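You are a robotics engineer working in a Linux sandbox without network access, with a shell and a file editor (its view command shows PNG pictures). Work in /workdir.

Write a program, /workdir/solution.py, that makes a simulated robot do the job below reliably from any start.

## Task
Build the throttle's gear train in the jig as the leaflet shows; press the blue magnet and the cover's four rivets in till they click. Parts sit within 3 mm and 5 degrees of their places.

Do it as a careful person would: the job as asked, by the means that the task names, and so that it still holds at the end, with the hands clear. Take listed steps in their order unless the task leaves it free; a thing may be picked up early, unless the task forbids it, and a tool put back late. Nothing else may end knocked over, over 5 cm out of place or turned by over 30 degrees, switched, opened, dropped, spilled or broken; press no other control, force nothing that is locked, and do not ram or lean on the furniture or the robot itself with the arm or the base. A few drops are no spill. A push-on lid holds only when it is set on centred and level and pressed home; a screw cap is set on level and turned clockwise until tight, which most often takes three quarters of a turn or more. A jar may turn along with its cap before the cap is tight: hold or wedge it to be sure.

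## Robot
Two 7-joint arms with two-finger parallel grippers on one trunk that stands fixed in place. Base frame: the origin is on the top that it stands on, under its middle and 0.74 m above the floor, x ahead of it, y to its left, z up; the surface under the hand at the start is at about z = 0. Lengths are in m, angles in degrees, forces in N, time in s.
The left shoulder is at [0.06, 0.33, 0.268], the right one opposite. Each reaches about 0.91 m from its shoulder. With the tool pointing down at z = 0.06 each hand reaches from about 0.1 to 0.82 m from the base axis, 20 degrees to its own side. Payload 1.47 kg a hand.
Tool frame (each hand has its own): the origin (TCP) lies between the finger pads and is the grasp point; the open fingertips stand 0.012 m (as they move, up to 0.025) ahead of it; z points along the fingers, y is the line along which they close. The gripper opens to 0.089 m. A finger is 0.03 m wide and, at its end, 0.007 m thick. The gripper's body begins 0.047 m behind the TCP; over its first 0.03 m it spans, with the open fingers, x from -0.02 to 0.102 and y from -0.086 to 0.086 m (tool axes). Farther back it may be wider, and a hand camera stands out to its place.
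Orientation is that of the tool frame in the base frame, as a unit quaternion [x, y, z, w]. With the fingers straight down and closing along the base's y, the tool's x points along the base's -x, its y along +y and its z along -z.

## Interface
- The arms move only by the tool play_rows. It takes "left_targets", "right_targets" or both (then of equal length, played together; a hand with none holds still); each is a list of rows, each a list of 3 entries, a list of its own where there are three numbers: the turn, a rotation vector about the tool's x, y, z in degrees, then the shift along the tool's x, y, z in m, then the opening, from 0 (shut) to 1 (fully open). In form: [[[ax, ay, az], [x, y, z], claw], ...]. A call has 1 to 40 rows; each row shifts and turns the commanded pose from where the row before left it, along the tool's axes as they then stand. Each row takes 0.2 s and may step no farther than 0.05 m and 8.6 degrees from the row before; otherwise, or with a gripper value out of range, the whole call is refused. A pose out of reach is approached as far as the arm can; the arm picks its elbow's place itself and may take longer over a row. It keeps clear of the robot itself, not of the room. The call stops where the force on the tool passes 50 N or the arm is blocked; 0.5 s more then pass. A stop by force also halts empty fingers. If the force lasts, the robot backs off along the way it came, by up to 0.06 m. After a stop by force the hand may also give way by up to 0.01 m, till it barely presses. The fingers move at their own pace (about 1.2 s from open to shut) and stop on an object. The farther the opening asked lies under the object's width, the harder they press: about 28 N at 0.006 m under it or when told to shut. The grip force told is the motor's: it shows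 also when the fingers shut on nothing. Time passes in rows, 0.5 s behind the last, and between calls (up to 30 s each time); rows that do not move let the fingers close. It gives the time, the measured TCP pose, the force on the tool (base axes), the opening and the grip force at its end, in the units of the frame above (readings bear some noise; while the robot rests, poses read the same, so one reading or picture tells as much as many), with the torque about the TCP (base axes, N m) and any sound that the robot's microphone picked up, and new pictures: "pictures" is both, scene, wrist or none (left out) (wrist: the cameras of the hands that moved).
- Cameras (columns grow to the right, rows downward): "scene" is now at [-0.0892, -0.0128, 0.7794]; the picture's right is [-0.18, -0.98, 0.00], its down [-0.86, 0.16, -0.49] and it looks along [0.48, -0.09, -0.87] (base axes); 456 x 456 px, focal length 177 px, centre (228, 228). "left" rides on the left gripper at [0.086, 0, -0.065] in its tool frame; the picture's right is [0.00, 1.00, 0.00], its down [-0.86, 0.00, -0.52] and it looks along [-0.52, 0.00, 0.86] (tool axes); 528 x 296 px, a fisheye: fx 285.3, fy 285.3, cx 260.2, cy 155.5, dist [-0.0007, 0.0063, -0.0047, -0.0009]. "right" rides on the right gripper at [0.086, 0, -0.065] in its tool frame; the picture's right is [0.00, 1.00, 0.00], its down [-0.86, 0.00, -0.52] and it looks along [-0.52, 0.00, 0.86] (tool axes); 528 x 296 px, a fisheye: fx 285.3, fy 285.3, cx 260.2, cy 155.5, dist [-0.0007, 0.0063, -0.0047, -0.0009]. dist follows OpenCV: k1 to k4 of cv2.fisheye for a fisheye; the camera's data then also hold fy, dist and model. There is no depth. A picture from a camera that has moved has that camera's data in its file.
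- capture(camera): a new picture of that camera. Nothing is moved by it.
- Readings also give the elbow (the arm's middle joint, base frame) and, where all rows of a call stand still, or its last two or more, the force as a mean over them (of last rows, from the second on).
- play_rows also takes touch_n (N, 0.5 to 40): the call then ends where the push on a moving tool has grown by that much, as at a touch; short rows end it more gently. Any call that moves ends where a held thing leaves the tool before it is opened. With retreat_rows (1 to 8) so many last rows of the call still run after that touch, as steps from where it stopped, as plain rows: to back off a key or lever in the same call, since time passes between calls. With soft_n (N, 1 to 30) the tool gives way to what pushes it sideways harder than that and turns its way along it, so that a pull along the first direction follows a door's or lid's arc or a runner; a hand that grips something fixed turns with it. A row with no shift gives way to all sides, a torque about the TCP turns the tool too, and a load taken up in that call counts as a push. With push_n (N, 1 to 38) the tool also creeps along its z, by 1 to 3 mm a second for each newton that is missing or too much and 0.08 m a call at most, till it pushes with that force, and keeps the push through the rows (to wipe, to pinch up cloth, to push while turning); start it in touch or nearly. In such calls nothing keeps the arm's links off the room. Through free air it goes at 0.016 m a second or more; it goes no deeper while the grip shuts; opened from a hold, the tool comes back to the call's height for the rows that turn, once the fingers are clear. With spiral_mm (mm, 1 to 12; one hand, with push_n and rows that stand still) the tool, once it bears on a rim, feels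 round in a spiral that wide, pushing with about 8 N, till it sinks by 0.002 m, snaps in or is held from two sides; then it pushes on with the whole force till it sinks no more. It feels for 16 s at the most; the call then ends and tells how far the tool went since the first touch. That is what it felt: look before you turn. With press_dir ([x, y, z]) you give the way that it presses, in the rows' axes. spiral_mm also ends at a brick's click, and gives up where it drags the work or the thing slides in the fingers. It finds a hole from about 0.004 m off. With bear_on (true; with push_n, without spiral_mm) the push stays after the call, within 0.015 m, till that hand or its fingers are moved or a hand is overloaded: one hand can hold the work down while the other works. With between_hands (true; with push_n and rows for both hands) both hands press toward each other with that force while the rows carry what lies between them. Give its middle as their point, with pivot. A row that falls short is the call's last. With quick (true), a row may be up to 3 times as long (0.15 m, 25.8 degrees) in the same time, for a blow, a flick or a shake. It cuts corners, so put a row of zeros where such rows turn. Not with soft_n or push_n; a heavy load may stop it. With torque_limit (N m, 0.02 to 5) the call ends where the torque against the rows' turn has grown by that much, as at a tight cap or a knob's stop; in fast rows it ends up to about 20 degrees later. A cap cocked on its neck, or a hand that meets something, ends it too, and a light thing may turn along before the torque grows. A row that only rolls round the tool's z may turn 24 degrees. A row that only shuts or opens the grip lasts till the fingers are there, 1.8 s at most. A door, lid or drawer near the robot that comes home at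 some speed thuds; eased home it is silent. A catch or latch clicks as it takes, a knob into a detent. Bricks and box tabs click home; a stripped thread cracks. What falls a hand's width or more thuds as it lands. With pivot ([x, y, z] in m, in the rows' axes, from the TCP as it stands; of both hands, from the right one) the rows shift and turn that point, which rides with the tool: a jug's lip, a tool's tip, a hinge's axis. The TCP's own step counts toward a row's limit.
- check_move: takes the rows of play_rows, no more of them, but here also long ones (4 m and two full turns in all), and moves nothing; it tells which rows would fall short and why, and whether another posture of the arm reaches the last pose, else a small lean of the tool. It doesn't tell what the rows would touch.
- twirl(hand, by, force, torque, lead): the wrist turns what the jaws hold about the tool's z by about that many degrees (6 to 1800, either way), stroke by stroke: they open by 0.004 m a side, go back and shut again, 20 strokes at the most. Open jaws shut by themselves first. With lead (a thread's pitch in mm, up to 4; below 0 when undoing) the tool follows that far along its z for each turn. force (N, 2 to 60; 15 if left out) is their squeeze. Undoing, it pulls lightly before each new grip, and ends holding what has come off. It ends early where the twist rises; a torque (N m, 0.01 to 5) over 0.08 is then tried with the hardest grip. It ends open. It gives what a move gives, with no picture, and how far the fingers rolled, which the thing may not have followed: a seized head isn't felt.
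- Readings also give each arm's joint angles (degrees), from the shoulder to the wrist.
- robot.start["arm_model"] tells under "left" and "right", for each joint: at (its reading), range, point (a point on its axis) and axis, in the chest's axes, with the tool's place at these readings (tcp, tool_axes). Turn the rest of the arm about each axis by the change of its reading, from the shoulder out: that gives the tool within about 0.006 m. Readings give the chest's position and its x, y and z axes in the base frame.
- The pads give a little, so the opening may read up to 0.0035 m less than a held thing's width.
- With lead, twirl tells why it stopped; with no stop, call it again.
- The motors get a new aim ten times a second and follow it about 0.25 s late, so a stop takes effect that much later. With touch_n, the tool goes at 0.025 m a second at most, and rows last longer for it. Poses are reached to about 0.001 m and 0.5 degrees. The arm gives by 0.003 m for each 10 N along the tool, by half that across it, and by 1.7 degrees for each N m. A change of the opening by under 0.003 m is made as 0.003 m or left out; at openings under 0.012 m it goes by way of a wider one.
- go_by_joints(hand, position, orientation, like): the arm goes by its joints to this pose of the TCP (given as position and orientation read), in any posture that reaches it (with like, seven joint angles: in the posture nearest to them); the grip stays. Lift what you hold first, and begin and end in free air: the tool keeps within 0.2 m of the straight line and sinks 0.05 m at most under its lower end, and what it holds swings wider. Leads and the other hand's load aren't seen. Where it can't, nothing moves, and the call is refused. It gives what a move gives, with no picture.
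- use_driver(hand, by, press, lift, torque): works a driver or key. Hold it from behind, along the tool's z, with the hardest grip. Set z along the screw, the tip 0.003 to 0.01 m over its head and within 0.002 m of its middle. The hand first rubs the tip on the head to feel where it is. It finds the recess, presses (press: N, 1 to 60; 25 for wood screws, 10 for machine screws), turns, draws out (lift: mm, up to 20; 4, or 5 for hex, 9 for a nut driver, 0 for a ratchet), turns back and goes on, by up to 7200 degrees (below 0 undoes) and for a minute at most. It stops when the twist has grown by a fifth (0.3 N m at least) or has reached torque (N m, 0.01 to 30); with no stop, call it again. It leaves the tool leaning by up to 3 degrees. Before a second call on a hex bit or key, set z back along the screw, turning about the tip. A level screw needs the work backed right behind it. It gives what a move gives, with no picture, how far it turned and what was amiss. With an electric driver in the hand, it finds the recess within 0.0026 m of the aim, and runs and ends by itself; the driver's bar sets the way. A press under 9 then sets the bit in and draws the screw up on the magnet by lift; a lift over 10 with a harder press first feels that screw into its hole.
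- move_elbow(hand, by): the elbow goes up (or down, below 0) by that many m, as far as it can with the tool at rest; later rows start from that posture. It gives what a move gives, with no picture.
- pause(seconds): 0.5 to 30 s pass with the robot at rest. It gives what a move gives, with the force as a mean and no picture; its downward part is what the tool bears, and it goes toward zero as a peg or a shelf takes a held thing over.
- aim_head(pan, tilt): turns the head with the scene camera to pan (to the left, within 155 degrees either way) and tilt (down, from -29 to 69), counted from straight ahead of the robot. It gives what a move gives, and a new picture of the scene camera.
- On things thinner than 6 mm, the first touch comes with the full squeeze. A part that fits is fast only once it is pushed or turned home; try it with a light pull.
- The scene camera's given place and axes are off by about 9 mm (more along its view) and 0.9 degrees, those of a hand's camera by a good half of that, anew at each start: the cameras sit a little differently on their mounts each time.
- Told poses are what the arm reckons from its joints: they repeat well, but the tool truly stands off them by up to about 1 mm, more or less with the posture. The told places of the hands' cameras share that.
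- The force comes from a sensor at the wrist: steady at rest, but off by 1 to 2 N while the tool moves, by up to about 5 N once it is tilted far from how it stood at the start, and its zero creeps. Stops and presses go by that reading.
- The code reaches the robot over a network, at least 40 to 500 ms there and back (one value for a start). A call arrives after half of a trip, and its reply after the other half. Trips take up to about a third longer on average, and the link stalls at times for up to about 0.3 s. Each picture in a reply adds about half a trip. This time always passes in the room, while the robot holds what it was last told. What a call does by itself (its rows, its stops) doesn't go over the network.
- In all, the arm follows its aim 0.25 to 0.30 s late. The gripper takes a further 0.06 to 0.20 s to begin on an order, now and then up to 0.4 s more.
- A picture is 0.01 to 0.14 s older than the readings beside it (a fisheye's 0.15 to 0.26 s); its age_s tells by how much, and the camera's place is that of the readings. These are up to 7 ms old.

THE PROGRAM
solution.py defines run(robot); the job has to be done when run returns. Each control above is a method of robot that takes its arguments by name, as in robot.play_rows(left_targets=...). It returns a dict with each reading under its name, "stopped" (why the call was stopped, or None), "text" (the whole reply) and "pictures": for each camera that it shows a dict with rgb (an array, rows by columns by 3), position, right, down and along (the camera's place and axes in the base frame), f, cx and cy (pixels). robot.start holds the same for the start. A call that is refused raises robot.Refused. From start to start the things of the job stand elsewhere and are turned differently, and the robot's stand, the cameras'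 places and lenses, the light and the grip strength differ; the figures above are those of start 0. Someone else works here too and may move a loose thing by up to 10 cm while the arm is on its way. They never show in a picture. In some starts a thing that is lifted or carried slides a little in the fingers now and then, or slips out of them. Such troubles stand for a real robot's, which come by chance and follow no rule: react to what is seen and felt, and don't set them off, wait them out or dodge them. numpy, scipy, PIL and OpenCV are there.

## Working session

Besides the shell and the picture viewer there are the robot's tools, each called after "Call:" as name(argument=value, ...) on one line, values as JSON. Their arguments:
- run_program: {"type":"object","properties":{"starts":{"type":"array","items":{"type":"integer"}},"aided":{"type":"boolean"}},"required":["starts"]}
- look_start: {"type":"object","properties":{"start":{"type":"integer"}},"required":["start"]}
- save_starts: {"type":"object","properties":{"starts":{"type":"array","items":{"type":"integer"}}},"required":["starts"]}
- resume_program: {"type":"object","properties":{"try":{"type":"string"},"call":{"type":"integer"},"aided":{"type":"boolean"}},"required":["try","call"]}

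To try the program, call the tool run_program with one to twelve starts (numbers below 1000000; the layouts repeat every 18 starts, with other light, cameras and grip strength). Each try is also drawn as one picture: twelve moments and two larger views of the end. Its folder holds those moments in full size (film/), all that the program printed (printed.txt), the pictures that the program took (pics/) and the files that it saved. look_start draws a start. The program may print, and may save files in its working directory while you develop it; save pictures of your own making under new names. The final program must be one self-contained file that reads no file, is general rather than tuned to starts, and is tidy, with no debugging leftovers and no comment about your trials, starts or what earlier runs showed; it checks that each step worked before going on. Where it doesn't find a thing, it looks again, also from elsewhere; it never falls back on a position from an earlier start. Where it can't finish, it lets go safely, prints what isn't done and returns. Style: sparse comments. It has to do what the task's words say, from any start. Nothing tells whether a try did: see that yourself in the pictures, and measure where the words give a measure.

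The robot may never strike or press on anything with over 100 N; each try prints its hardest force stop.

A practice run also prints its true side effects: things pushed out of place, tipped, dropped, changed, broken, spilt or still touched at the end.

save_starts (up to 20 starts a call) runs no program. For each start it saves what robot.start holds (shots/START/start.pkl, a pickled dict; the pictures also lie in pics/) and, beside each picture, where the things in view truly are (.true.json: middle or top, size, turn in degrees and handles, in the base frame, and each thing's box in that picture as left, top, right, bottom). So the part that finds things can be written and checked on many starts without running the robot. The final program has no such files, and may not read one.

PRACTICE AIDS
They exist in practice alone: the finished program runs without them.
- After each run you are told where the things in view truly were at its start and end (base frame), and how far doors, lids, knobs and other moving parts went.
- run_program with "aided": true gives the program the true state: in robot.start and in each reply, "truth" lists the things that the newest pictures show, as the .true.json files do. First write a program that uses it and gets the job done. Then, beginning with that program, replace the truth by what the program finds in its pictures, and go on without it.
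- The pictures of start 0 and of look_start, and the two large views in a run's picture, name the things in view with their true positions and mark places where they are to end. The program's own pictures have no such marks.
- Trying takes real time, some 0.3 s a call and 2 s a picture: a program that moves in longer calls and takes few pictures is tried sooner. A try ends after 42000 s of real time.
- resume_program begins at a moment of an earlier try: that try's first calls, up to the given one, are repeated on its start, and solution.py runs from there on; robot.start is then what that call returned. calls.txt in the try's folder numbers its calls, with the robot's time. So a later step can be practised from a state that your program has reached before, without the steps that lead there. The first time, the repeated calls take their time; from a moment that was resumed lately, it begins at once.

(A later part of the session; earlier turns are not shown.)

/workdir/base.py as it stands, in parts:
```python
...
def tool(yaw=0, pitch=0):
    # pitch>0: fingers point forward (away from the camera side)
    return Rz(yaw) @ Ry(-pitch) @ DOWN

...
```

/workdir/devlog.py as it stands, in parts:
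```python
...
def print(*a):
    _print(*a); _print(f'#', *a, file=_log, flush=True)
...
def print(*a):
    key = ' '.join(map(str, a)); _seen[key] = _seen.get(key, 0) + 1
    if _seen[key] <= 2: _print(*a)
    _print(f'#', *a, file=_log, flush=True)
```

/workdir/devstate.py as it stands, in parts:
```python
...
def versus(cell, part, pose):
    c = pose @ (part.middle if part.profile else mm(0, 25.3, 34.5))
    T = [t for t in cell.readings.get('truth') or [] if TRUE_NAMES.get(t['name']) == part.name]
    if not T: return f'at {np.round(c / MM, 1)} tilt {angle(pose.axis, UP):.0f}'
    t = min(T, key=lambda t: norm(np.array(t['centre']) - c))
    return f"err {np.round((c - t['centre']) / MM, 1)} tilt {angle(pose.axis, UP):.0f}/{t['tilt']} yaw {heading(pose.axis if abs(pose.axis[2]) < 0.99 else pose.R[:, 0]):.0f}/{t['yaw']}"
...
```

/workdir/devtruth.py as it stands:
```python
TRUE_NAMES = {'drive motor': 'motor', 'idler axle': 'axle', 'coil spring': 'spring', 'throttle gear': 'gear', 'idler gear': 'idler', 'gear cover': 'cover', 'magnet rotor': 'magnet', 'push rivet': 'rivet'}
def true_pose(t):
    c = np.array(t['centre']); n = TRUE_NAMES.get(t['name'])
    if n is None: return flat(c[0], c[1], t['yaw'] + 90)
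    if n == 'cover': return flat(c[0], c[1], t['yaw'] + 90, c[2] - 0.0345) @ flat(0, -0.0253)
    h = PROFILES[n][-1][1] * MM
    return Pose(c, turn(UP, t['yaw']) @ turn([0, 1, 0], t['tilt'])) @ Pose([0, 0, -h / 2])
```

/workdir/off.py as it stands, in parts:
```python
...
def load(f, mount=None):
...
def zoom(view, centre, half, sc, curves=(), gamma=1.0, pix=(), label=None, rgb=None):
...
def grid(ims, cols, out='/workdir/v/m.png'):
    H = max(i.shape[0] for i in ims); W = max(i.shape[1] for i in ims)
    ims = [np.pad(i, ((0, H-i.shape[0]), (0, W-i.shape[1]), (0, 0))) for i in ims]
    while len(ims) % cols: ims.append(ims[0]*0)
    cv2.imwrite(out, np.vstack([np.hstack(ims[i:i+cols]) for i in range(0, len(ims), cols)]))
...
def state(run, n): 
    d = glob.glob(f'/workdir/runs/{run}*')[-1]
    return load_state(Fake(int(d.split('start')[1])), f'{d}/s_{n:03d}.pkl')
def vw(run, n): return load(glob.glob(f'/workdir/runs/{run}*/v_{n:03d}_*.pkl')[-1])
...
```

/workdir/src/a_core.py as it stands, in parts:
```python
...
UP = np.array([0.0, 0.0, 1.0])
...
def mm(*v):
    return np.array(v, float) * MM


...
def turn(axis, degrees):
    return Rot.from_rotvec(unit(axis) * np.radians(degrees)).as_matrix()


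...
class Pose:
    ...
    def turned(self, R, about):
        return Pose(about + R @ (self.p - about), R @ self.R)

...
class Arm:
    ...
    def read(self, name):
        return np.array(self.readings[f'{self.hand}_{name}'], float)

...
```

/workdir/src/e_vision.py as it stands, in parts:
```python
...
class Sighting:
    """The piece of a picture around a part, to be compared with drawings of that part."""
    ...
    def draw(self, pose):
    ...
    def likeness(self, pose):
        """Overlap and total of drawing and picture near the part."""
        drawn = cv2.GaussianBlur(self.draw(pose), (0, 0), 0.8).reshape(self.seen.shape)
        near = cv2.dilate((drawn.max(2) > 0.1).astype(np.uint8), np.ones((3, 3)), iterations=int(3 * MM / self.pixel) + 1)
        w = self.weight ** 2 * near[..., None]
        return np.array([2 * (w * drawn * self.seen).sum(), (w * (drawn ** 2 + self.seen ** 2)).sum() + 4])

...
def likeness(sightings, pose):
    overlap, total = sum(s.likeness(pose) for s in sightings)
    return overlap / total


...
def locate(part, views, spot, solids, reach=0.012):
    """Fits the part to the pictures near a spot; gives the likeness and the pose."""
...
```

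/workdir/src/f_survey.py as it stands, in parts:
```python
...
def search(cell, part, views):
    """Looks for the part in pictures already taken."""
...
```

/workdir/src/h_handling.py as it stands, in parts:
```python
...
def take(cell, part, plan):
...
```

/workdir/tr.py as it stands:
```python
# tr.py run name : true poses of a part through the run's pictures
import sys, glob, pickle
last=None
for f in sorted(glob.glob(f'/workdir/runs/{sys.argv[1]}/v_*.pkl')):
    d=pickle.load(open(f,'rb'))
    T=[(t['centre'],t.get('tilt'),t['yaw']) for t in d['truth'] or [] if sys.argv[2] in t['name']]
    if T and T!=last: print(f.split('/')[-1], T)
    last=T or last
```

Call:
run_program(starts=[7,8,9,10,11,12,13,14,15,16,17,18], aided=true)

```text
start 7: the program crashed; ended at 1153 s after 415 calls; force stops 0; side effects: none; picture: runs/023_start7/film.png
truly, at the start (base frame, m): drive motor middle [0.37, 0.241, 0.032], turned 112.0 degrees; idler axle middle [0.3, 0.295, 0.029], turned -90.0 degrees; coil spring middle [0.172, 0.094, 0.006], turned 149.0 degrees; throttle gear middle [0.078, 0.209, 0.008], turned -13.0 degrees; idler gear middle [0.188, 0.01, 0.014], turned -167.0 degrees; gear cover middle [0.383, -0.376, 0.035], turned -87.0 degrees; magnet rotor middle [0.114, -0.048, 0.007], turned 162.0 degrees; push rivet middle [0.187, -0.038, 0.007], turned 155.0 degrees; push rivet middle [0.348, -0.133, 0.007], turned 19.0 degrees; push rivet middle [0.343, -0.194, 0.007], turned -35.0 degrees; push rivet middle [0.422, -0.116, 0.007], turned 64.0 degrees; gear train leaflet middle [0.562, -0.029, 0.133], turned -90.0 degrees
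truly, at the end (base frame, m): gear cover middle [0.26, -0.027, 0.113], turned -90.0 degrees; push rivet middle [0.187, -0.038, 0.007], turned 155.0 degrees; push rivet middle [0.212, 0.15, 0.007], turned -90.0 degrees; push rivet middle [0.303, 0.009, 0.102], turned -33.0 degrees; push rivet middle [0.312, -0.053, 0.102], turned 14.0 degrees; gear train leaflet middle [0.562, -0.029, 0.133], turned -90.0 degrees
survey: no place to look from
idler: no free way for the arm
looking: a move was refused: it found no way there; nothing moved
looking: no free way for the arm
looking: no free way for the arm
rivet: no place to look from
rivet: no place to look from
looking: a move was refused: it found no way there; nothing moved
Traceback (most recent call last):
  File "solution.py", line 1806, in run
    fit_part(cell, name)
    ~~~~~~~~^^^^^^^^^^^^
  File "solution.py", line 1796, in fit_part
    raise Trouble(f'the {name} is not in its place')
<run_path>.Trouble: the rivet is not in its place

start 8: the simulator could not run this start; take another

start 9: the program ran to its end; ended at 826 s after 419 calls; force stops 0; side effects: none; picture: runs/023_start9/film.png
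truly, at the start (base frame, m): drive motor middle [0.303, 0.151, 0.032], turned -127.0 degrees; idler axle middle [0.4, 0.295, 0.029], turned -90.0 degrees; coil spring middle [0.257, 0.3, 0.006], turned 132.0 degrees; throttle gear middle [0.492, 0.134, 0.008], turned 74.0 degrees; idler gear middle [0.193, 0.0, 0.014], turned 38.0 degrees; gear cover middle [0.447, -0.34, 0.035], turned 20.0 degrees; magnet rotor middle [0.452, 0.014, 0.007], turned 109.0 degrees; push rivet middle [0.283, 0.1, 0.007], turned 134.0 degrees; push rivet middle [0.481, -0.155, 0.007], turned -105.0 degrees; push rivet middle [0.379, -0.168, 0.007], turned 18.0 degrees; push rivet middle [0.187, -0.059, 0.007], turned -143.0 degrees; gear train leaflet middle [0.669, -0.084, 0.133], turned -86.0 degrees
truly, at the end (base frame, m): gear cover middle [0.36, -0.028, 0.113], turned -90.0 degrees; push rivet middle [0.308, -0.053, 0.102], turned 136.0 degrees; push rivet middle [0.317, 0.009, 0.102], turned 168.0 degrees; push rivet middle [0.412, -0.053, 0.102], turned 17.0 degrees; push rivet middle [0.403, 0.009, 0.102], turned 45.0 degrees

start 10: the simulator could not run this start; take another

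start 11: the program crashed; ended at 1243 s after 573 calls; force stops 0; side effects: none; picture: runs/023_start11/film.png
truly, at the start (base frame, m): drive motor middle [0.433, 0.512, 0.032], turned -178.0 degrees; idler axle middle [0.3, 0.445, 0.029], turned -90.0 degrees; coil spring middle [0.398, 0.033, 0.006], turned -105.0 degrees; throttle gear middle [0.166, 0.317, 0.008], turned -149.0 degrees; idler gear middle [0.199, 0.259, 0.014], turned -102.0 degrees; gear cover middle [0.21, -0.294, 0.035], turned 154.0 degrees; magnet rotor middle [0.404, 0.178, 0.007], turned 170.0 degrees; push rivet middle [0.374, 0.105, 0.007], turned 144.0 degrees; push rivet middle [0.389, -0.095, 0.007], turned 76.0 degrees; push rivet middle [0.151, 0.168, 0.007], turned -165.0 degrees; push rivet middle [0.292, -0.096, 0.007], turned -17.0 degrees; gear train leaflet middle [0.559, 0.035, 0.133], turned -90.0 degrees
truly, at the end (base frame, m): drive motor middle [0.26, 0.159, 0.074], turned 133.0 degrees; idler axle middle [0.3, 0.445, 0.029], turned -85.0 degrees; throttle gear middle [0.166, 0.317, 0.008], turned -149.0 degrees; idler gear middle [0.199, 0.259, 0.014], turned -102.0 degrees; gear cover middle [0.21, -0.294, 0.035], turned 154.0 degrees; magnet rotor middle [0.404, 0.178, 0.007], turned 170.0 degrees
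axle: the axle is not between the fingers
axle: a part is nowhere to be seen
axle: the axle is not between the fingers
looking: a move was refused: it found no way there; nothing moved
looking: a move was refused: it found no way there; nothing moved
axle: a part is nowhere to be seen
Traceback (most recent call last):
  File "solution.py", line 1806, in run
    fit_part(cell, name)
    ~~~~~~~~^^^^^^^^^^^^
  File "solution.py", line 1796, in fit_part
    raise Trouble(f'the {name} is not in its place')
<run_path>.Trouble: the axle is not in its place

start 12: the simulator could not run this start; take another

start 13: the simulator could not run this start; take another

start 14: the simulator could not run this start; take another

start 15: the simulator could not run this start; take another

start 16: the simulator could not run this start; take another

start 17: the simulator could not run this start; take another

start 18: the simulator could not run this start; take another
```

```bash
cd /workdir; free -m; nproc; df -h . /tmp | cat; ls runs | tail -14; du -sh runs; for s in 8 10 12 18; do ls runs/023_start$s 2>/dev/null | head -5; tail -2 runs/023_start$s/log.txt 2>/dev/null | cut -c1-200; done; cat /sys/fs/cgroup/memory.max /sys/fs/cgroup/memory.events 2>/dev/null
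```

```text
               total        used        free      shared  buff/cache   available
Mem:            3984         347        3299          13         561        3637
Swap:              0           0           0
2
Filesystem      Size  Used Avail Use% Mounted on
/dev/vda        252G  2.8G   79G   4% /
/dev/vda        252G  2.8G   79G   4% /
022_start4
022_start5
023_start10
023_start11
023_start12
023_start13
023_start14
023_start15
023_start16
023_start17
023_start18
023_start7
023_start8
023_start9
1.3G	runs
log.txt
pics
printed.txt
s_035.pkl
s_050.pkl
122 t237.6 c82 r871 l swing_to<follow<travel<look_at   p [177.4, 211.6, 281.3] F [0.2, 0.0, 0.4] w 88.8 g 0.0 J[ 36 -85   0 162   6  88 -24] 
123 t237.6 c82 r874 l look<look<look_at<seek   p [177.4, 211.6, 281.3] F [0.2, 0.0, 0.4] w 88.8 g None  taken
log.txt
pics
printed.txt
s_036.pkl
s_058.pkl
92 t164.3 c25 r197 r line<take<fetch<fit_part 5  p [398.0, -23.9, 72.6] F [0.2, 0.6, -0.1] w 31.6 g 27.5  
93 t164.3 c26 r199 r look<look<take<fetch   p [398.0, -23.9, 72.6] F [0.2, 0.6, -0.1] w 31.6 g None  taken
log.txt
pics
printed.txt
s_036.pkl
s_061.pkl
117 t215.2 c74 r859 r swing_to<follow<travel<take   p [58.7, 135.6, 83.1] F [-0.2, 0.0, -0.5] w 31.4 g 0.0 J[ 36  21  44 127  23  43  67] 
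118 t215.2 c74 r861 r look<look<take<fetch   p [58.7, 135.6, 83.1] F [-0.2, 0.0, -0.5] w 31.4 g None  taken
log.txt
pics
printed.txt
s_036.pkl
s_059.pkl
112 t212.5 c67 r847 l swing_to<follow<travel<look_at   p [258.5, 222.6, 82.8] F [-0.1, -0.2, -0.2] w 36.0 g 0.1 J[ 35 -18   1 160 -10  57 -18] 
113 t212.5 c67 r850 l look<look<look_at<inspect   p [258.5, 222.6, 82.8] F [-0.1, -0.2, -0.2] w 36.0 g None  taken
```

```bash
cd /workdir && dmesg 2>/dev/null | grep -i "oom\|killed" | tail -5; for s in 8 10 12 13 14 15 16 17 18; do tail -1 runs/023_start$s/log.txt | cut -c1-80; ls runs/023_start$s/v_* | wc -l; done; grep -n "cell.views\|self.views" src/*.py
```

```text
123 t237.6 c82 r874 l look<look<look_at<seek   p [177.4, 211.6, 281.3] F [0.2, 0
55
93 t164.3 c26 r199 r look<look<take<fetch   p [398.0, -23.9, 72.6] F [0.2, 0.6, 
36
118 t215.2 c74 r861 r look<look<take<fetch   p [58.7, 135.6, 83.1] F [-0.2, 0.0,
41
73 t136.8 c25 r190 l look<look<take<fetch   p [400.4, 345.3, 63.1] F [-0.2, -2.0
27
# inspect rivet 0.95 err [-1.   0.5 -0. ] tilt 90/90 yaw 109/-72.0
87
131 t244.3 c67 r871 l look<look<look_at<inspect   p [250.4, 75.5, 86.2] F [0.8, 
49
# inspect idler 0.93 err [1.5 0.2 0.2] tilt 147/145 yaw -13/94.0
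72
81 t155.5 c25 r187 l look<look<take<fetch   p [298.8, 444.4, 63.0] F [2.3, 1.8, 
27
113 t212.5 c67 r850 l look<look<look_at<inspect   p [258.5, 222.6, 82.8] F [-0.1
41
src/b_cell.py:48:        self.views = []
src/b_cell.py:219:        self.views.append(arm.look())
src/b_cell.py:220:        self.views[-1].arm = arm
src/b_cell.py:221:        return self.views[-1]
src/f_survey.py:15:            for view in cell.views]
src/f_survey.py:92:                cell.look_at(spot, 0.38, (0, 15, 30), avoid=[view.eye for view in cell.views[since:]])
src/f_survey.py:97:                search(cell, part, cell.views[since:][-12:])
src/f_survey.py:116:            search(cell, part, cell.views)
src/h_handling.py:21:            if not seek(cell, near + [cell.jig @ mm(x, y, 0) for x, y in SURVEY + WIDER], len(cell.views)):
```

```bash
cd /workdir && cat > sm.py <<'E'
# sm.py run : the notable lines of a run's logs
import sys, glob, re
for d in sorted(glob.glob(f'/workdir/runs/{sys.argv[1]}*'), key=lambda d:int(d.split('start')[1])):
    print('==', d.split('/')[-1]); n=''; last=None; rep=0
    for l in open(d+'/log.txt'):
        l=l.rstrip(); show=False
        if not l.startswith('#'):
            if l.startswith('REFUSED'): continue
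            n=l.split()[0]
            if 'thud' in l or 'passed 50' in l or 'blocked' in l: l=l[:60]+' ... '+l[l.find(' g '):][:150]; show=True
        else:
            w=l.split()[1]
            nums=lambda s:[float(x) for x in re.findall(r'-?\d+\.?\d*', s)]
            if w in ('held','in'):
                t=l.split('TRUE')[1]; v=nums(t)
                show=len(v)<5 or max(map(abs,v[:3]))>2.2 or abs(v[3]-v[4])>3.5
            elif w in ('inspect','hover'):
                if 'err' in l:
                    v=nums(l.split('err')[1]); show=max(map(abs,v[:3]))>2.5 or abs(v[3]-v[4])>5 or float(l.split()[3])<0.6
                else: show=True
            elif w=='seated' or w=='pressed': show='-v' in sys.argv
            elif w=='press': show='-v' in sys.argv
            elif w in ('STATE','jig','down','spiral','plan'): show='-v' in sys.argv
            else: show=True
        if show:
            if l==last: rep+=1; continue
            if rep: print(f'     (x{rep+1})'); rep=0
            print(n, l[:170]); last=l
    print('   end', n)
E
python3 sm.py 023
```

```text
== 023_start7
36 # survey: no place to look from
76 # held v_076_take axle 0.34 0.37 [3.2 0.5 0. ] 0.0 TRUE [3.  0.7 0.5] tilt 1/0
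84 # in TRUE [ 6.7 -0.4 -3.7] tilt 27/1
185 # idler: no free way for the arm
317 # looking: a move was refused: it found no way there; nothing moved
320 # looking: no free way for the arm
     (x3)
320 # rivet: no place to look from
323 # looking: no free way for the arm
     (x3)
323 # rivet: no place to look from
326 # looking: no free way for the arm
     (x3)
326 # rivet: no place to look from
329 # looking: no free way for the arm
     (x3)
329 # rivet: no place to look from
332 # looking: no free way for the arm
     (x3)
332 # rivet: no place to look from
335 # looking: no free way for the arm
     (x3)
335 # rivet: no place to look from
351 # relay rivet 90 right (14, 7) 9.1 (array([0.2 , 0.15, 0.01]), np.float64(7.0))
380 # looking: a move was refused: it found no way there; nothing moved
389 # relay rivet 90 left (14, 5) 6.1 (array([0.2 , 0.15, 0.01]), np.float64(7.0))
398 # held v_398_take rivet 0.95 0.64 [-0.6  0.   0.5] 0.3 TRUE [ 2.3 -0.1 -0.6] tilt 90/90
   end 406
== 023_start8
25 # survey: no place to look from
49 # motor: the arm did not get there
59 # inspect motor 0.46 err [-13.3   5.8  17. ] tilt 0/90 yaw -26/121.0
65 # inspect motor 0.46 err [-14.6   6.2  17. ] tilt 0/90 yaw 30/121.0
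71 # inspect motor 0.46 err [-15.3   5.6  17. ] tilt 0/90 yaw -21/121.0
71 # motor: the motor could not be measured
77 # inspect motor 0.46 err [-14.3   5.1  17. ] tilt 0/90 yaw 37/121.0
83 # inspect motor 0.44 err [-8.1  5.9 17. ] tilt 0/90 yaw 12/121.0
91 # inspect motor 0.43 err [-6.3  5.9 17. ] tilt 0/90 yaw -3/121.0
91 # motor: the motor could not be measured
97 # inspect motor 0.46 err [-13.7   5.4  17. ] tilt 0/90 yaw -21/121.0
103 # inspect motor 0.46 err [-15.    5.9  17. ] tilt 0/90 yaw -22/121.0
109 # inspect motor 0.46 err [-14.8   5.5  17. ] tilt 0/90 yaw -7/121.0
109 # motor: the motor could not be measured
115 # inspect motor 0.46 err [-15.8   5.8  17. ] tilt 0/90 yaw -1/121.0
121 # inspect motor 0.46 err [-14.4   5.6  17. ] tilt 0/90 yaw -56/121.0
   end 123
== 023_start9
154 # in TRUE [-1.3 -0.3 -0. ] tilt 6/1
220 # relay rivet 90 right (14, 6) 5.7 (array([0.47, 0.13, 0.01]), np.float64(5.7))
273 # relay rivet 90 left (14, 5) 6.5 (array([0.47, 0.13, 0.01]), np.float64(5.8))
333 # relay rivet 90 right (14, 6) 6.8 (array([0.26, 0.15, 0.01]), np.float64(6.2))
   end 419
== 023_start10
   end 93
== 023_start11
55 # held v_055_take motor 0.67 0.88 [-1.4  1.3  0.3] 0.7 TRUE [-2.3 -0.6  0. ] tilt 0/0
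57 # held v_057_take motor 0.71 0.88 [-1.9  1.2  0.5] 0.5 TRUE [-2.3 -0.7 -0.1] tilt 0/0
79 # axle: the axle is not between the fingers
140 # axle: a part is nowhere to be seen
148 # inspect axle 0.87 err [  25.6 -264.2  119.1] tilt 10/0 yaw -130/-85.0
153 # hover axle 0.36 0.2 [-0.7   0.05  0.  ] err [  24.9 -264.1  119.1] tilt 10/0 yaw -130/-85.0
156 # axle: the axle is not between the fingers
185 # looking: a move was refused: it found no way there; nothing moved
207 # inspect axle 0.0 err [   8.4 -285.9  -26. ] tilt 90/0 yaw -120/-85.0
234 # looking: a move was refused: it found no way there; nothing moved
271 # axle: a part is nowhere to be seen
300 # looking: a move was refused: it found no way there; nothing moved
337 # axle: a part is nowhere to be seen
366 # looking: a move was refused: it found no way there; nothing moved
403 # axle: a part is nowhere to be seen
432 # looking: a move was refused: it found no way there; nothing moved
450 # inspect axle 0.39 at [328.2 146.6   3. ] tilt 90
457 # inspect axle 0.6 err [  28.5 -381.6  -10. ] tilt 71/0 yaw 90/-85.0
461 # relay spring 0 left (31, 0) 1.6 (array([ 0.39, -0.  ,  0.  ]), np.float64(2.6))
468 # held v_468_take spring 0.89 0.82 [-1.1 -0.1  0.8] 0.8 TRUE [-2.5  0.5 -0. ] tilt 0/0
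470 # held v_470_take spring 0.87 0.82 [-0.9 -0.2  1. ] 1.1 TRUE [-2.5  0.6 -0.1] tilt 0/0
472 # held v_472_lay spring 0.87 0.82 [-0.6 -0.3  0.9] 1.2 TRUE [-2.4 -0.1  0.8] tilt 0/0
484 # inspect axle 0.47 err [  17.4 -390.2  -26. ] tilt 90/0 yaw -93/-85.0
492 # inspect axle 0.0 err [-26.4  37.1 -26. ] tilt 90/0 yaw -75/-85.0
517 # looking: a move was refused: it found no way there; nothing moved
555 # axle: a part is nowhere to be seen
   end 555
== 023_start12
36 # survey: no place to look from
   end 118
== 023_start13
   end 73
== 023_start14
93 # spring: the spring is not between the fingers
173 # in TRUE [ 0.3  0.  -0.7] tilt 5/1
236 # relay rivet 90 right (14, 5) 6.5 (array([0.23, 0.12, 0.01]), np.float64(5.6))
   end 257
== 023_start15
   end 131
== 023_start16
41 # inspect motor 0.59 err [1.5 0.2 0. ] tilt 0/0 yaw 6/10.0
51 # held v_051_take motor 0.43 0.89 [ 0.6 -1.6  0.4] 0.4 TRUE [ 2.5 -1.8 -0.6] tilt 0/0
170 # relay idler 0 left (40, 2) 10.2 (array([0.48, 0.18, 0.  ]), np.float64(1.1))
180 # idler: no free way for the arm
184 # held v_184_lay idler 0.51 0.91 [ 6.7 -0.5  0.1] 2.9 TRUE [ 3.1  0.7 -2.7] tilt 110/0
197 # relay rivet 90 left (14, 6) 6.4 (array([0.47, 0.19, 0.01]), np.float64(5.6))
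209 # held v_209_lay rivet 0.95 0.66 [ 0.7 -0.3  0.4] 0.3 TRUE [ 2.7 -0.4 -0.7] tilt 90/90
   end 218
== 023_start17
52 # inspect motor 0.59 err [ 0.  -0.1  0. ] tilt 0/0 yaw -1/35.0
   end 81
== 023_start18
   end 113
```

```bash
cd /workdir && grep -v "^#.*held" runs/023_start8/log.txt | sed -n 34,58p | cut -c1-330; python3 tr.py 023_start8 motor; python3 - <<'E'
import pickle
d=pickle.load(open('/workdir/runs/023_start8/v_003_calibrate_hand.pkl','rb')) if 0 else None
import glob
f=sorted(glob.glob('/workdir/runs/023_start8/v_*.pkl'))[0]
for t in pickle.load(open(f,'rb'))['truth']: print(t['name'],t['centre'],t.get('tilt'),t['yaw'])
E
```

```text
33 t55.6 c9 r53 r look<look<look_at<survey   p [306.2, -259.0, 309.7] F [0.2, -0.1, -0.4] w 88.8 g None  taken
34 t57.7 c9 r54 r swing_to<follow<travel<look_at   p [126.5, -190.4, 310.0] F [0.2, -0.2, -0.4] w 88.8 g 0.0 J[ 39 -82   2 155  15  96 -48] 
35 t57.7 c9 r55 r look<look<look_at<survey   p [126.5, -190.4, 310.0] F [0.2, -0.2, -0.4] w 88.8 g None  taken
# STATE 35 motor
36 t70.4 c19 r91 r swing_to<follow<travel<look_at   p [272.9, 172.4, 102.0] F [0.5, -0.3, -0.9] w 88.8 g 0.1 J[ 18  24  45 125  26  25 -84] 
37 t70.4 c19 r91 r look<look<look_at<inspect   p [272.9, 172.4, 102.0] F [0.5, -0.3, -0.9] w 88.8 g None  taken
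38 t74.5 c19 r96 r swing_to<follow<travel<look_at   p [265.4, 214.8, 111.8] F [-0.3, -0.1, -0.4] w 88.8 g 0.1 J[ 33  43  46  88 -25  69  53] 
39 t74.5 c19 r97 r look<look<look_at<inspect   p [265.4, 214.8, 111.8] F [-0.3, -0.1, -0.4] w 88.8 g None  taken
# inspect motor 0.72 err [-0.7 -0.1  0. ] tilt 0/0 yaw -5/175.0
# plan right (29, 0) 2.7 [ 0.   0.  65.4] 41
40 t78.5 c22 r109 r grip<take<fetch<fit_part 1  p [265.7, 214.8, 111.6] F [-0.3, -0.2, -0.4] w 40.7 g 0.1  
41 t79.8 c22 r109 r swing_to<follow<travel<take   p [252.1, 205.4, 110.2] F [-0.3, -0.1, -0.3] w 40.7 g 0.0 J[ 33  34  44 101 -28  56  33] 
42 t79.8 c22 r110 r look<look<take<fetch   p [252.1, 205.4, 110.2] F [-0.3, -0.1, -0.3] w 40.7 g None  taken
# hover motor 0.8 1.0 [-0.3  -0.26  0.  ] err [-1.  -0.3  0. ] tilt 0/0 yaw -5/175.0
43 t80.8 c22 r111 r line<settle<take<fetch 1  p [251.6, 205.1, 100.4] F [-0.3, -0.1, -0.1] w 40.7 g 0.1  
44 t83.3 c22 r112 r line<take<fetch<fit_part 9 {'touch_n': 6} p [251.7, 205.9, 65.5] F [-0.3, -0.2, -0.1] w 40.7 g 0.0  
45 t84.5 c22 r113 r grip<take<fetch<fit_part 1  p [251.8, 205.7, 65.2] F [-0.3, -0.2, 0.2] w 30.0 g 23.9  
46 t84.5 c22 r113 r look<look<take<fetch   p [251.8, 205.7, 65.2] F [-0.3, -0.2, 0.2] w 30.0 g None  taken
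47 t86.5 c22 r115 r line<take<fetch<fit_part 5  p [252.3, 205.5, 110.2] F [-0.2, 0.0, -1.7] w 30.0 g 23.2  
48 t86.5 c22 r116 r look<look<take<fetch   p [252.3, 205.5, 110.2] F [-0.2, 0.0, -1.7] w 30.0 g None  taken
49 t88.3 c22 r120 r swing_to<follow<travel<carry   p [250.8, 206.9, 160.5] F [-0.6, 0.0, -0.2] w 20.9 g 0.0 J[ 34  29  43  99 -22  61  30] stopped (right hand): the held thing left the tool; the commanded pose is now the measured one
# motor: the arm did not get there
50 t89.4 c22 r121 r grip<recover<fit_part<run 1  p [251.2, 206.7, 160.7] F [-0.4, -0.1, -0.2] w 32.8 g 0.0  
# STATE 50 motor
51 t92.3 c23 r126 r swing_to<follow<travel<look_at   p [251.3, 166.7, 304.8] F [0.2, 0.1, -0.7] w 32.8 g 0.1 J[ 19 -12  43 124  33  41 -47] 
v_004_calibrate_hand.pkl [([0.253, 0.206, 0.032], 0, 175.0)]
v_046_take.pkl [([0.252, 0.207, 0.032], 0, 175.0)]
v_048_take.pkl [([0.253, 0.207, 0.077], 0, 175.0)]
v_053_seek.pkl [([0.158, 0.245, 0.015], 90, 121.0)]
drive motor [0.253, 0.206, 0.032] 0 175.0
idler axle [0.3, 0.395, 0.029] 0 -90.0
coil spring [0.388, 0.26, 0.006] 0 99.0
throttle gear [0.169, 0.272, 0.008] 0 138.0
idler gear [0.141, 0.146, 0.014] 0 -136.0
gear cover [0.278, -0.255, 0.035] 0 75.0
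magnet rotor [0.417, 0.196, 0.007] 0 120.0
push rivet [0.25, -0.078, 0.007] 90 -111.0
push rivet [0.404, -0.194, 0.007] 90 105.0
push rivet [0.25, -0.142, 0.007] 90 -76.0
push rivet [0.38, -0.09, 0.007] 90 -42.0
gear train leaflet [0.56, 0.03, 0.133] 0 -85.0
```

```bash
cd /workdir && ls runs/023_start8 | sed -n 20,40p | tr '\n' ' '; python3 - <<'E'
from off import *
ims=[]
for n in (53,57,59,63,65,81):
    try: v=vw('023_start8',n)
    except IndexError: continue
    ims.append(zoom(v,[0.158,0.245,0.015],90,3,label=v.name))
grid(ims,3)
E
```

```text
v_027_survey.pkl v_029_survey.pkl v_031_survey.pkl v_033_survey.pkl v_035_survey.pkl v_037_inspect.pkl v_039_inspect.pkl v_042_take.pkl v_046_take.pkl v_048_take.pkl v_053_seek.pkl v_057_inspect.pkl v_059_inspect.pkl v_061_seek.pkl v_063_inspect.pkl v_065_inspect.pkl v_067_seek.pkl v_069_inspect.pkl v_071_inspect.pkl v_073_seek.pkl v_075_inspect.pkl 
```

View /workdir/v/m.png

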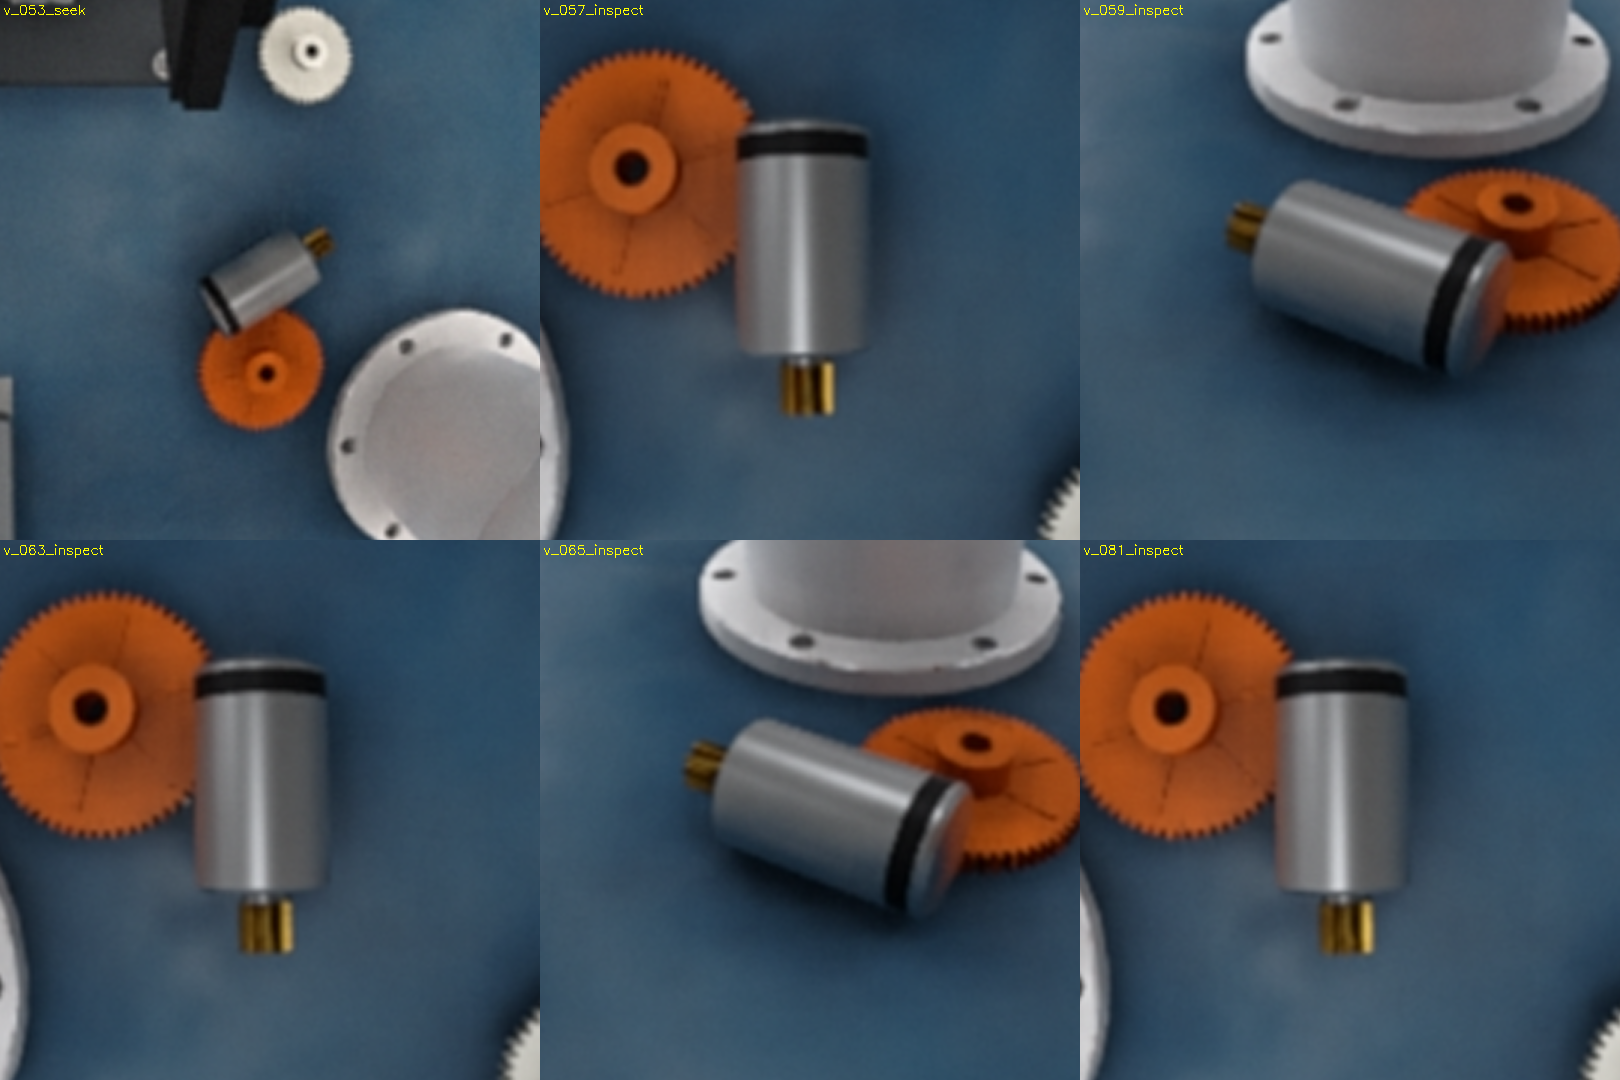

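```bash
cd /workdir && cat > t8.py <<'E'
from off import *
cell=state('023_start8',50)
part=cell.part('motor')
vs=[vw('023_start8',n) for n in (53,57,59)]
T={t['name']:t for t in vs[1].truth}
print(T['throttle gear'], T['drive motor'])
tp=true_pose(T['drive motor'])
solids=cell.solids([part])
ims=[]
for v in vs:
    for pose in (tp, tp.turned(turn(UP,180),tp@part.middle)):
        s=Sighting(v,part,pose,solids); print(v.name, s.share, likeness([s],pose))
    s=Sighting(v,part,tp,solids)
    for a in (s.seen, s.draw(tp), s.weight):
        ims.append(cv2.resize((np.clip(a,0,1)*255).astype(np.uint8),(400,400)))
grid(ims,3)
print(search(cell,part,vs[:1]), versus(cell,part,part.pose))
for spot in (tp@part.middle, part.pose@part.middle):
    sc,pose=locate(part,vs[1:],spot,solids); print(spot,sc,pose@part.middle,pose.axis)
E
python3 t8.py
```

```text
{'name': 'throttle gear', 'centre': [0.158, 0.291, 0.008], 'size': [0.057, 0.057, 0.016], 'yaw': 136.0, 'tilt': 0, 'foot_top_z': [0.0, 0.016]} {'name': 'drive motor', 'centre': [0.158, 0.245, 0.015], 'size': [0.03, 0.03, 0.064], 'yaw': 121.0, 'tilt': 90, 'foot_top_z': [-0.006, 0.036]}
v_053_seek 0.7318140268325806 0.37518165
v_053_seek 0.7197591066360474 0.37451944
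v_057_inspect 0.695140540599823 0.43401086
v_057_inspect 0.685983419418335 0.45342255
v_059_inspect 0.869731068611145 0.31918108
v_059_inspect 0.8489854335784912 0.30433452
True at [163.7 244.3  32. ] tilt 0
[0.16 0.24 0.01] 0.49706382 [0.14 0.25 0.03] [0. 0. 1.]
[0.16 0.24 0.03] 0.49150103 [0.14 0.25 0.03] [0. 0. 1.]
```

View /workdir/v/m.png

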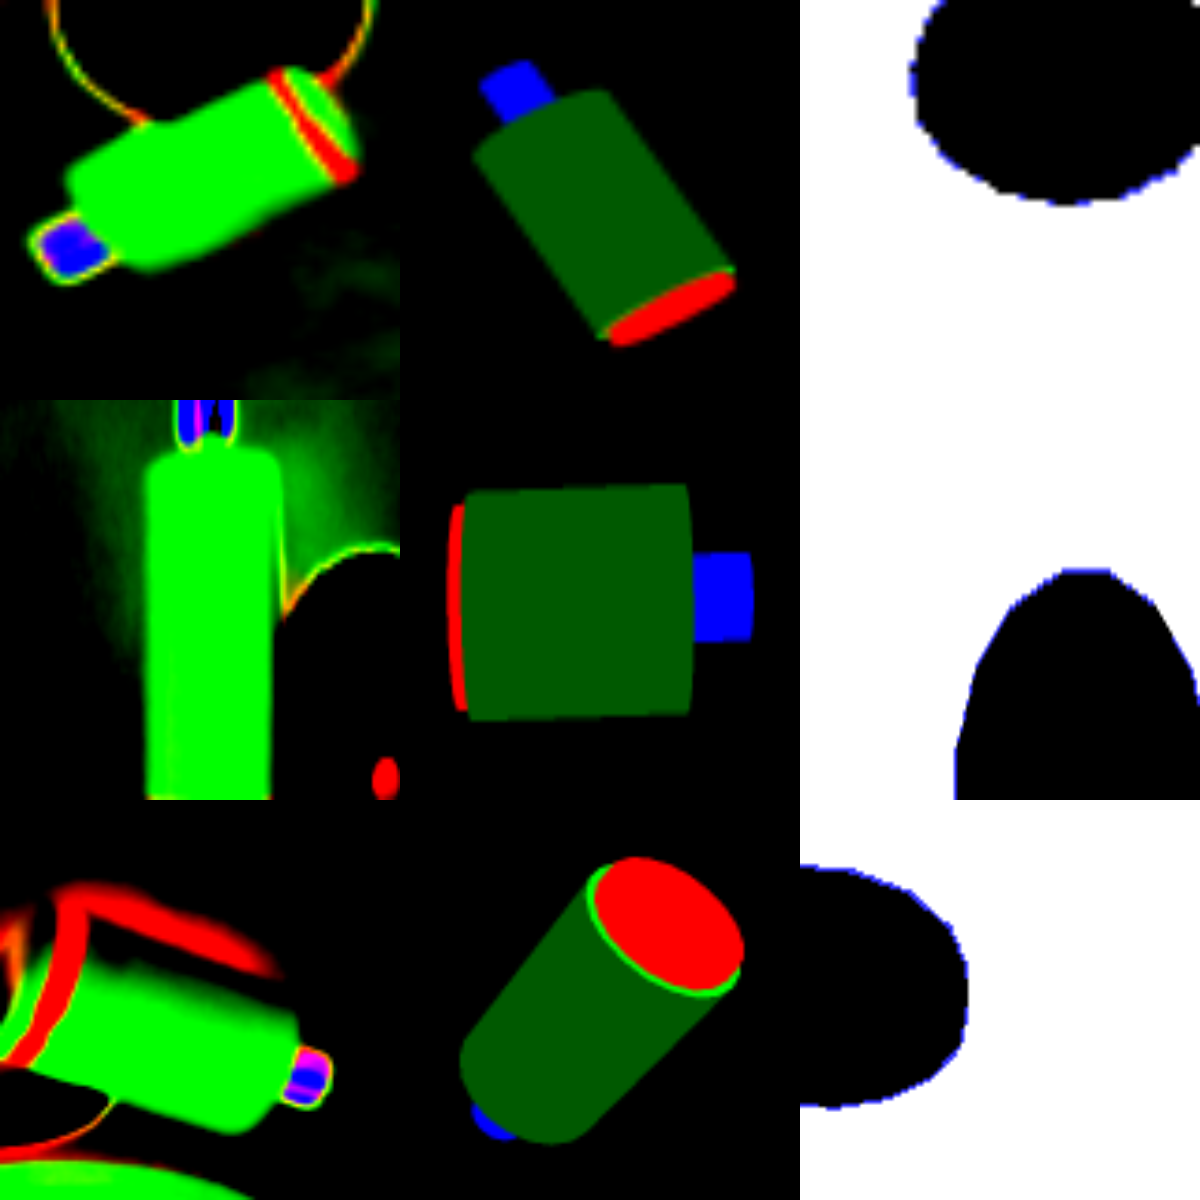

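```bash
cd /workdir && for s in 7 11; do f=runs/023_start$s/log.txt; n=$(grep -n "STATE.*axle" $f | head -1 | cut -d: -f1); tail -n +$n $f | head -36 | grep -v " look<" | cut -c1-300; echo; done | head -62; grep -h "line<take.*touch\|grip<take" runs/023_start17/log.txt runs/023_start13/log.txt | cut -c1-200
```

```text
# STATE 62 axle
63 t147.1 c21 r173 l swing_to<follow<travel<look_at   p [298.8, 335.0, 99.3] F [0.1, -0.2, 0.1] w 34.0 g 0.1 J[ -21  -24   -4  165   32   57 -136] 
# inspect axle 0.98 err [-1.9  0.5 -0. ] tilt 0/0 yaw 1/-90.0
# plan right (6, 0) 1.7 [ 0.   0.  57.4] 18
65 t150.5 c22 r176 r grip<take<fetch<fit_part 1  p [195.2, -563.9, 347.8] F [-0.2, 0.3, -0.2] w 17.6 g 0.1  
66 t154.4 c22 r178 l swing_to<follow<park<travel   p [195.2, 563.6, 348.6] F [-0.2, -0.2, 0.1] w 34.0 g 0.0 J[-58 -40  -1 132  -1  89   1] 
67 t157.3 c22 r180 r swing_to<follow<travel<take   p [360.3, -330.0, 348.5] F [0.2, 0.0, 0.0] w 17.6 g 0.1 J[  0 -34   0 128   0  87   0] 
68 t159.5 c22 r182 r swing_to<follow<travel<take   p [475.2, -33.4, 274.4] F [-0.2, 0.3, -0.2] w 17.6 g 0.1 J[ 22  11  22  97 -19  80  43] 
69 t161.8 c22 r183 r swing_to<follow<travel<take   p [297.9, 295.4, 108.3] F [0.0, 0.2, 0.5] w 17.6 g 0.1 J[ 43  56  46  67 -38  72  86] 
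71 t163.8 c22 r185 r line<settle<take<fetch 1  p [298.1, 294.9, 98.5] F [0.0, 0.2, 0.0] w 17.6 g 0.1  
72 t166.6 c22 r187 r line<take<fetch<fit_part 9 {'touch_n': 6} p [298.3, 295.5, 62.9] F [-0.1, -0.2, 0.1] w 17.6 g 0.1  
73 t168.3 c22 r188 r grip<take<fetch<fit_part 1  p [298.6, 295.4, 63.1] F [0.0, -0.9, 0.0] w 6.1 g 27.1  
# held v_074_take axle 0.03 0.05 [ 2.3 -0.   0. ] 0.0 TRUE [2.  0.5 0. ] tilt 1/0
75 t171.2 c22 r192 r line<take<fetch<fit_part 5  p [297.6, 295.5, 108.6] F [0.3, 0.2, -0.2] w 6.1 g 26.9  
# held v_076_take axle 0.34 0.37 [3.2 0.5 0. ] 0.0 TRUE [3.  0.7 0.5] tilt 1/0
77 t175.1 c23 r197 r swing_to<follow<travel<carry   p [260.7, -17.6, 181.0] F [-0.4, 0.1, 0.1] w 6.1 g 26.7 J[ 54 -16   3 141   1  54  56] 
78 t176.4 c23 r197 r swing_to<follow<travel<carry   p [260.6, -17.2, 156.3] F [0.3, 0.0, 0.1] w 6.1 g 26.7 J[ 54 -13   3 144   1  50  56] 
# jig 96 [ 0.   -0.35 -0.1   0.  ] 0.23
# held v_079_insert axle 0.71 0.22 [ 2.8  0.  -0. ] 0.0 TRUE [ 2.2 -0.1  0.2] tilt 1/0
80 t178.3 c61 r800 r line<settle<insert<fit_part 1  p [260.8, -17.7, 147.3] F [-0.2, -0.1, 0.0] w 6.1 g 26.8  
81 t180.7 c61 r802 r line<insert<fit_part<run 15 {'touch_n': 4} p [260.7, -17.3, 143.1] F [0.1, -0.3, 0.9] w 6.1 g 26.9  stopped in row 6 (right hand): the force on the tool changed by as much as was asked; the commanded pose now lies on the row's line, as far along as the tool got
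# down axle [ 0.2  0.4 14.1]
82 t192.4 c61 r810 r insert<fit_part<run<<module> 3 {'push_n': 8, 'spiral_mm': 5, 'press_dir': [0.0, 0.0, 1.0]} p [264.6, -14.2, 133.4] F [0.2, 0.0, 1.4] w 6.1 g 27.4  the right tool went since the first touch: [0.0035, 0.0023, -0.0096] | stopped in row 3 (right hand): it sank and bears again, or is
# spiral axle [4.7 3.4 4.4]
83 t210.2 c61 r824 r insert<fit_part<run<<module> 3 {'push_n': 8, 'spiral_mm': 5, 'press_dir': [-0.01, 0.0, 1.0]} p [262.7, -18.6, 129.3] F [1.8, -0.5, 7.2] w 5.7 g 27.1  the right tool went since the first touch: [-0.0026, -0.005, -0.0041]
# spiral axle [ 3.  -0.7  0.3]
# in TRUE [ 6.7 -0.4 -3.7] tilt 27/1
85 t213.2 c61 r827 r grip<let_go<insert<fit_part 1  p [262.0, -18.6, 129.0] F [0.2, 0.2, 0.1] w 12.8 g 0.0  
86 t215.4 c61 r828 r line<let_go<insert<fit_part 5  p [260.6, -19.6, 170.9] F [0.0, -0.1, 0.2] w 12.8 g 0.1  

# STATE 69 axle
70 t121.1 c22 r156 l swing_to<follow<travel<look_at   p [306.0, 433.5, 108.3] F [0.0, 0.1, 0.4] w 34.0 g 0.1 J[-16 -28   1 164 -14  47 114] 
# inspect axle 0.98 err [ 0.5  2.5 -0. ] tilt 0/0 yaw -0/-90.0
# plan left (6, 0) 0.4 [ 0.   0.  57.4] 18
72 t122.9 c22 r159 l grip<take<fetch<fit_part 1  p [306.2, 433.5, 108.4] F [-0.2, -0.3, 0.4] w 18.0 g 0.0  
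73 t124.1 c22 r160 l swing_to<follow<travel<take   p [300.6, 446.8, 107.7] F [0.0, 0.0, 0.1] w 18.0 g 0.0 J[-26 -30   0 166   1  44 108] 
75 t125.1 c22 r161 l line<settle<take<fetch 1  p [299.8, 447.0, 98.5] F [0.2, -0.1, 0.2] w 18.0 g 0.1  
76 t127.5 c22 r162 l line<take<fetch<fit_part 9 {'touch_n': 6} p [300.3, 447.0, 62.9] F [-0.2, 0.0, 0.0] w 18.0 g 0.0  
77 t129.0 c22 r164 l grip<take<fetch<fit_part 1  p [300.0, 446.7, 62.8] F [-1.5, -1.2, 0.4] w 6.1 g 27.1  
# held v_078_take axle 0.05 0.0 [-0.2  0.   0. ] 0.0 TRUE [-1.4 -1.   0. ] tilt 1/0
79 t130.6 c22 r166 l line<take<fetch<fit_part 5  p [301.0, 447.1, 106.5] F [0.1, 0.2, 0.1] w 0.0 g 21.6  stopped in row 5 (left hand): the held thing left the tool; the commanded pose is now the measured one
# axle: the axle is not between the fingers
80 t131.8 c22 r167 l grip<recover<fit_part<run 1  p [301.1, 447.1, 106.6] F [0.0, -0.1, 0.1] w 11.9 g 0.0  
# STATE 80 axle
81 t133.8 c23 r169 l swing_to<follow<travel<look_at   p [280.7, 412.4, 280.6] F [0.2, 0.2, 0.1] w 11.9 g 0.1 J[  2 -72   3 163 -26  75  67] 
83 t136.0 c23 r171 l swing_to<follow<travel<look_at   p [209.2, 500.1, 262.5] F [0.1, 0.0, 0.1] w 11.9 g 0.0 J[-41 -52  -5 151  -5  81 107] 
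85 t141.1 c24 r189 l swing_to<follow<travel<look_at   p [264.2, 355.3, 262.4] F [-0.2, 0.5, 0.1] w 11.9 g 0.1 J[  0 -58  -5 154  -4  84 -63] 
87 t148.9 c59 r776 l swing_to<follow<travel<look_at   p [496.8, 447.7, 261.8] F [0.0, 0.0, 0.2] w 11.9 g 0.1 J[-14  -5  -1 117   0  67 -15] 
89 t153.4 c60 r780 l swing_to<follow<travel<look_at   p [75.8, 478.5, 262.5] F [0.4, -0.1, 0.3] w 11.9 g 0.0 J[-21 -88 -25 155 -28 110  88] 
91 t157.2 c61 r784 l swing_to<follow<travel<look_at   p [401.9, 518.5, 262.0] F [-0.2, 0.2, 0.0] w 11.9 g 0.0 J[-29 -17   0 129  -1  68  32] 
93 t161.6 c63 r788 l swing_to<follow<travel<look_at   p [450.6, 103.9, 262.6] F [0.3, 0.0, 0.0] w 11.9 g 0.0 J[ 29  -5   1 117   0  67   0] 
95 t166.1 c64 r793 l swing_to<follow<travel<look_at   p [119.4, 43.2, 280.5] F [-0.2, 0.1, 0.3] w 11.9 g 0.0 J[ 17 -69  35 149  46  86 -55] 
97 t171.5 c65 r798 l swing_to<follow<travel<look_at   p [330.4, -206.5, 280.5] F [-0.3, -0.2, -0.1] w 11.9 g 0.0 J[ 24  17  43  96  -6  57 -24] 
99 t176.0 c67 r804 l swing_to<follow<park<travel   p [501.1, 315.4, 323.8] F [0.2, 0.0, 0.3] w 11.9 g 0.0 J[-17 -11  20 114  -3  73 -12] 

53 t112.2 c23 r142 l grip<take<fetch<fit_part 1  p [174.0, 183.6, 106.4] F [0.1, -0.3, -0.2] w 41.2 g 0.0  
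57 t119.0 c23 r149 l line<take<fetch<fit_part 9 {'touch_n': 6} p [141.7, 190.2, 67.4] F [-0.5, 0.5, 0.7] w 41.2 g 0.1  
59 t122.3 c23 r152 l grip<take<fetch<fit_part 1  p [141.8, 189.0, 67.7] F [-0.2, 0.6, 0.7] w 29.6 g 27.8  
75 t148.5 c25 r179 l grip<take<fetch<fit_part 1  p [306.1, 433.1, 108.7] F [-0.2, 0.5, 0.1] w 17.7 g 0.0  
79 t153.9 c25 r184 l line<take<fetch<fit_part 9 {'touch_n': 6} p [298.1, 444.1, 62.9] F [0.2, 0.5, -0.6] w 17.7 g 0.0  
80 t155.5 c25 r185 l grip<take<fetch<fit_part 1  p [298.8, 444.4, 63.0] F [2.3, 1.8, -0.3] w 6.1 g 27.4  
42 t82.6 c23 r133 l grip<take<fetch<fit_part 1  p [194.9, 563.7, 348.0] F [0.0, -0.1, 0.1] w 40.9 g 0.0  
49 t94.0 c23 r140 l line<take<fetch<fit_part 9 {'touch_n': 6} p [466.7, 274.4, 64.9] F [0.0, -0.1, 0.2] w 40.9 g 0.0  
50 t95.4 c23 r141 l grip<take<fetch<fit_part 1  p [466.9, 274.3, 65.1] F [0.3, -0.4, 0.5] w 30.1 g 23.6  
67 t131.0 c25 r184 l grip<take<fetch<fit_part 1  p [383.4, 346.0, 108.9] F [0.1, 0.1, 0.3] w 18.0 g 0.1  
71 t135.4 c25 r187 l line<take<fetch<fit_part 9 {'touch_n': 6} p [400.6, 345.7, 63.4] F [-0.1, -0.1, 0.1] w 18.0 g 0.0  
72 t136.8 c25 r188 l grip<take<fetch<fit_part 1  p [400.4, 345.3, 63.1] F [-0.2, -2.0, 0.2] w 5.9 g 27.0  
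```

```bash
cd /workdir && cat > t9.py <<'E'
from off import *
import re
ims=[]
for run in sys.argv[2:]:
    d=glob.glob(f'runs/{run}')[0]; L=open(d+'/log.txt').read()
    names=re.findall(r'# held (v_\w+) '+sys.argv[1], L)[:3]
    n=int(names[0][2:5]); prev=[f for f in sorted(glob.glob(d+'/v_*take.pkl')) if int(f.split('v_')[1][:3])<n][-1]
    for f in [prev]+[f'{d}/{x}.pkl' for x in names]+[None]*(3-len(names)):
        if f is None: ims.append(ims[-1]*0); continue
        v=load(f); ims.append(zoom(v,v.tool@mm(0,0,80 if f==prev else 42),50,4,gamma=0.7,label=run[4:]+' '+v.name))
grid(ims,4)
E
python3 t9.py axle 023_start7 023_start9 022_start0 022_start3
```

```text
(no output)
```

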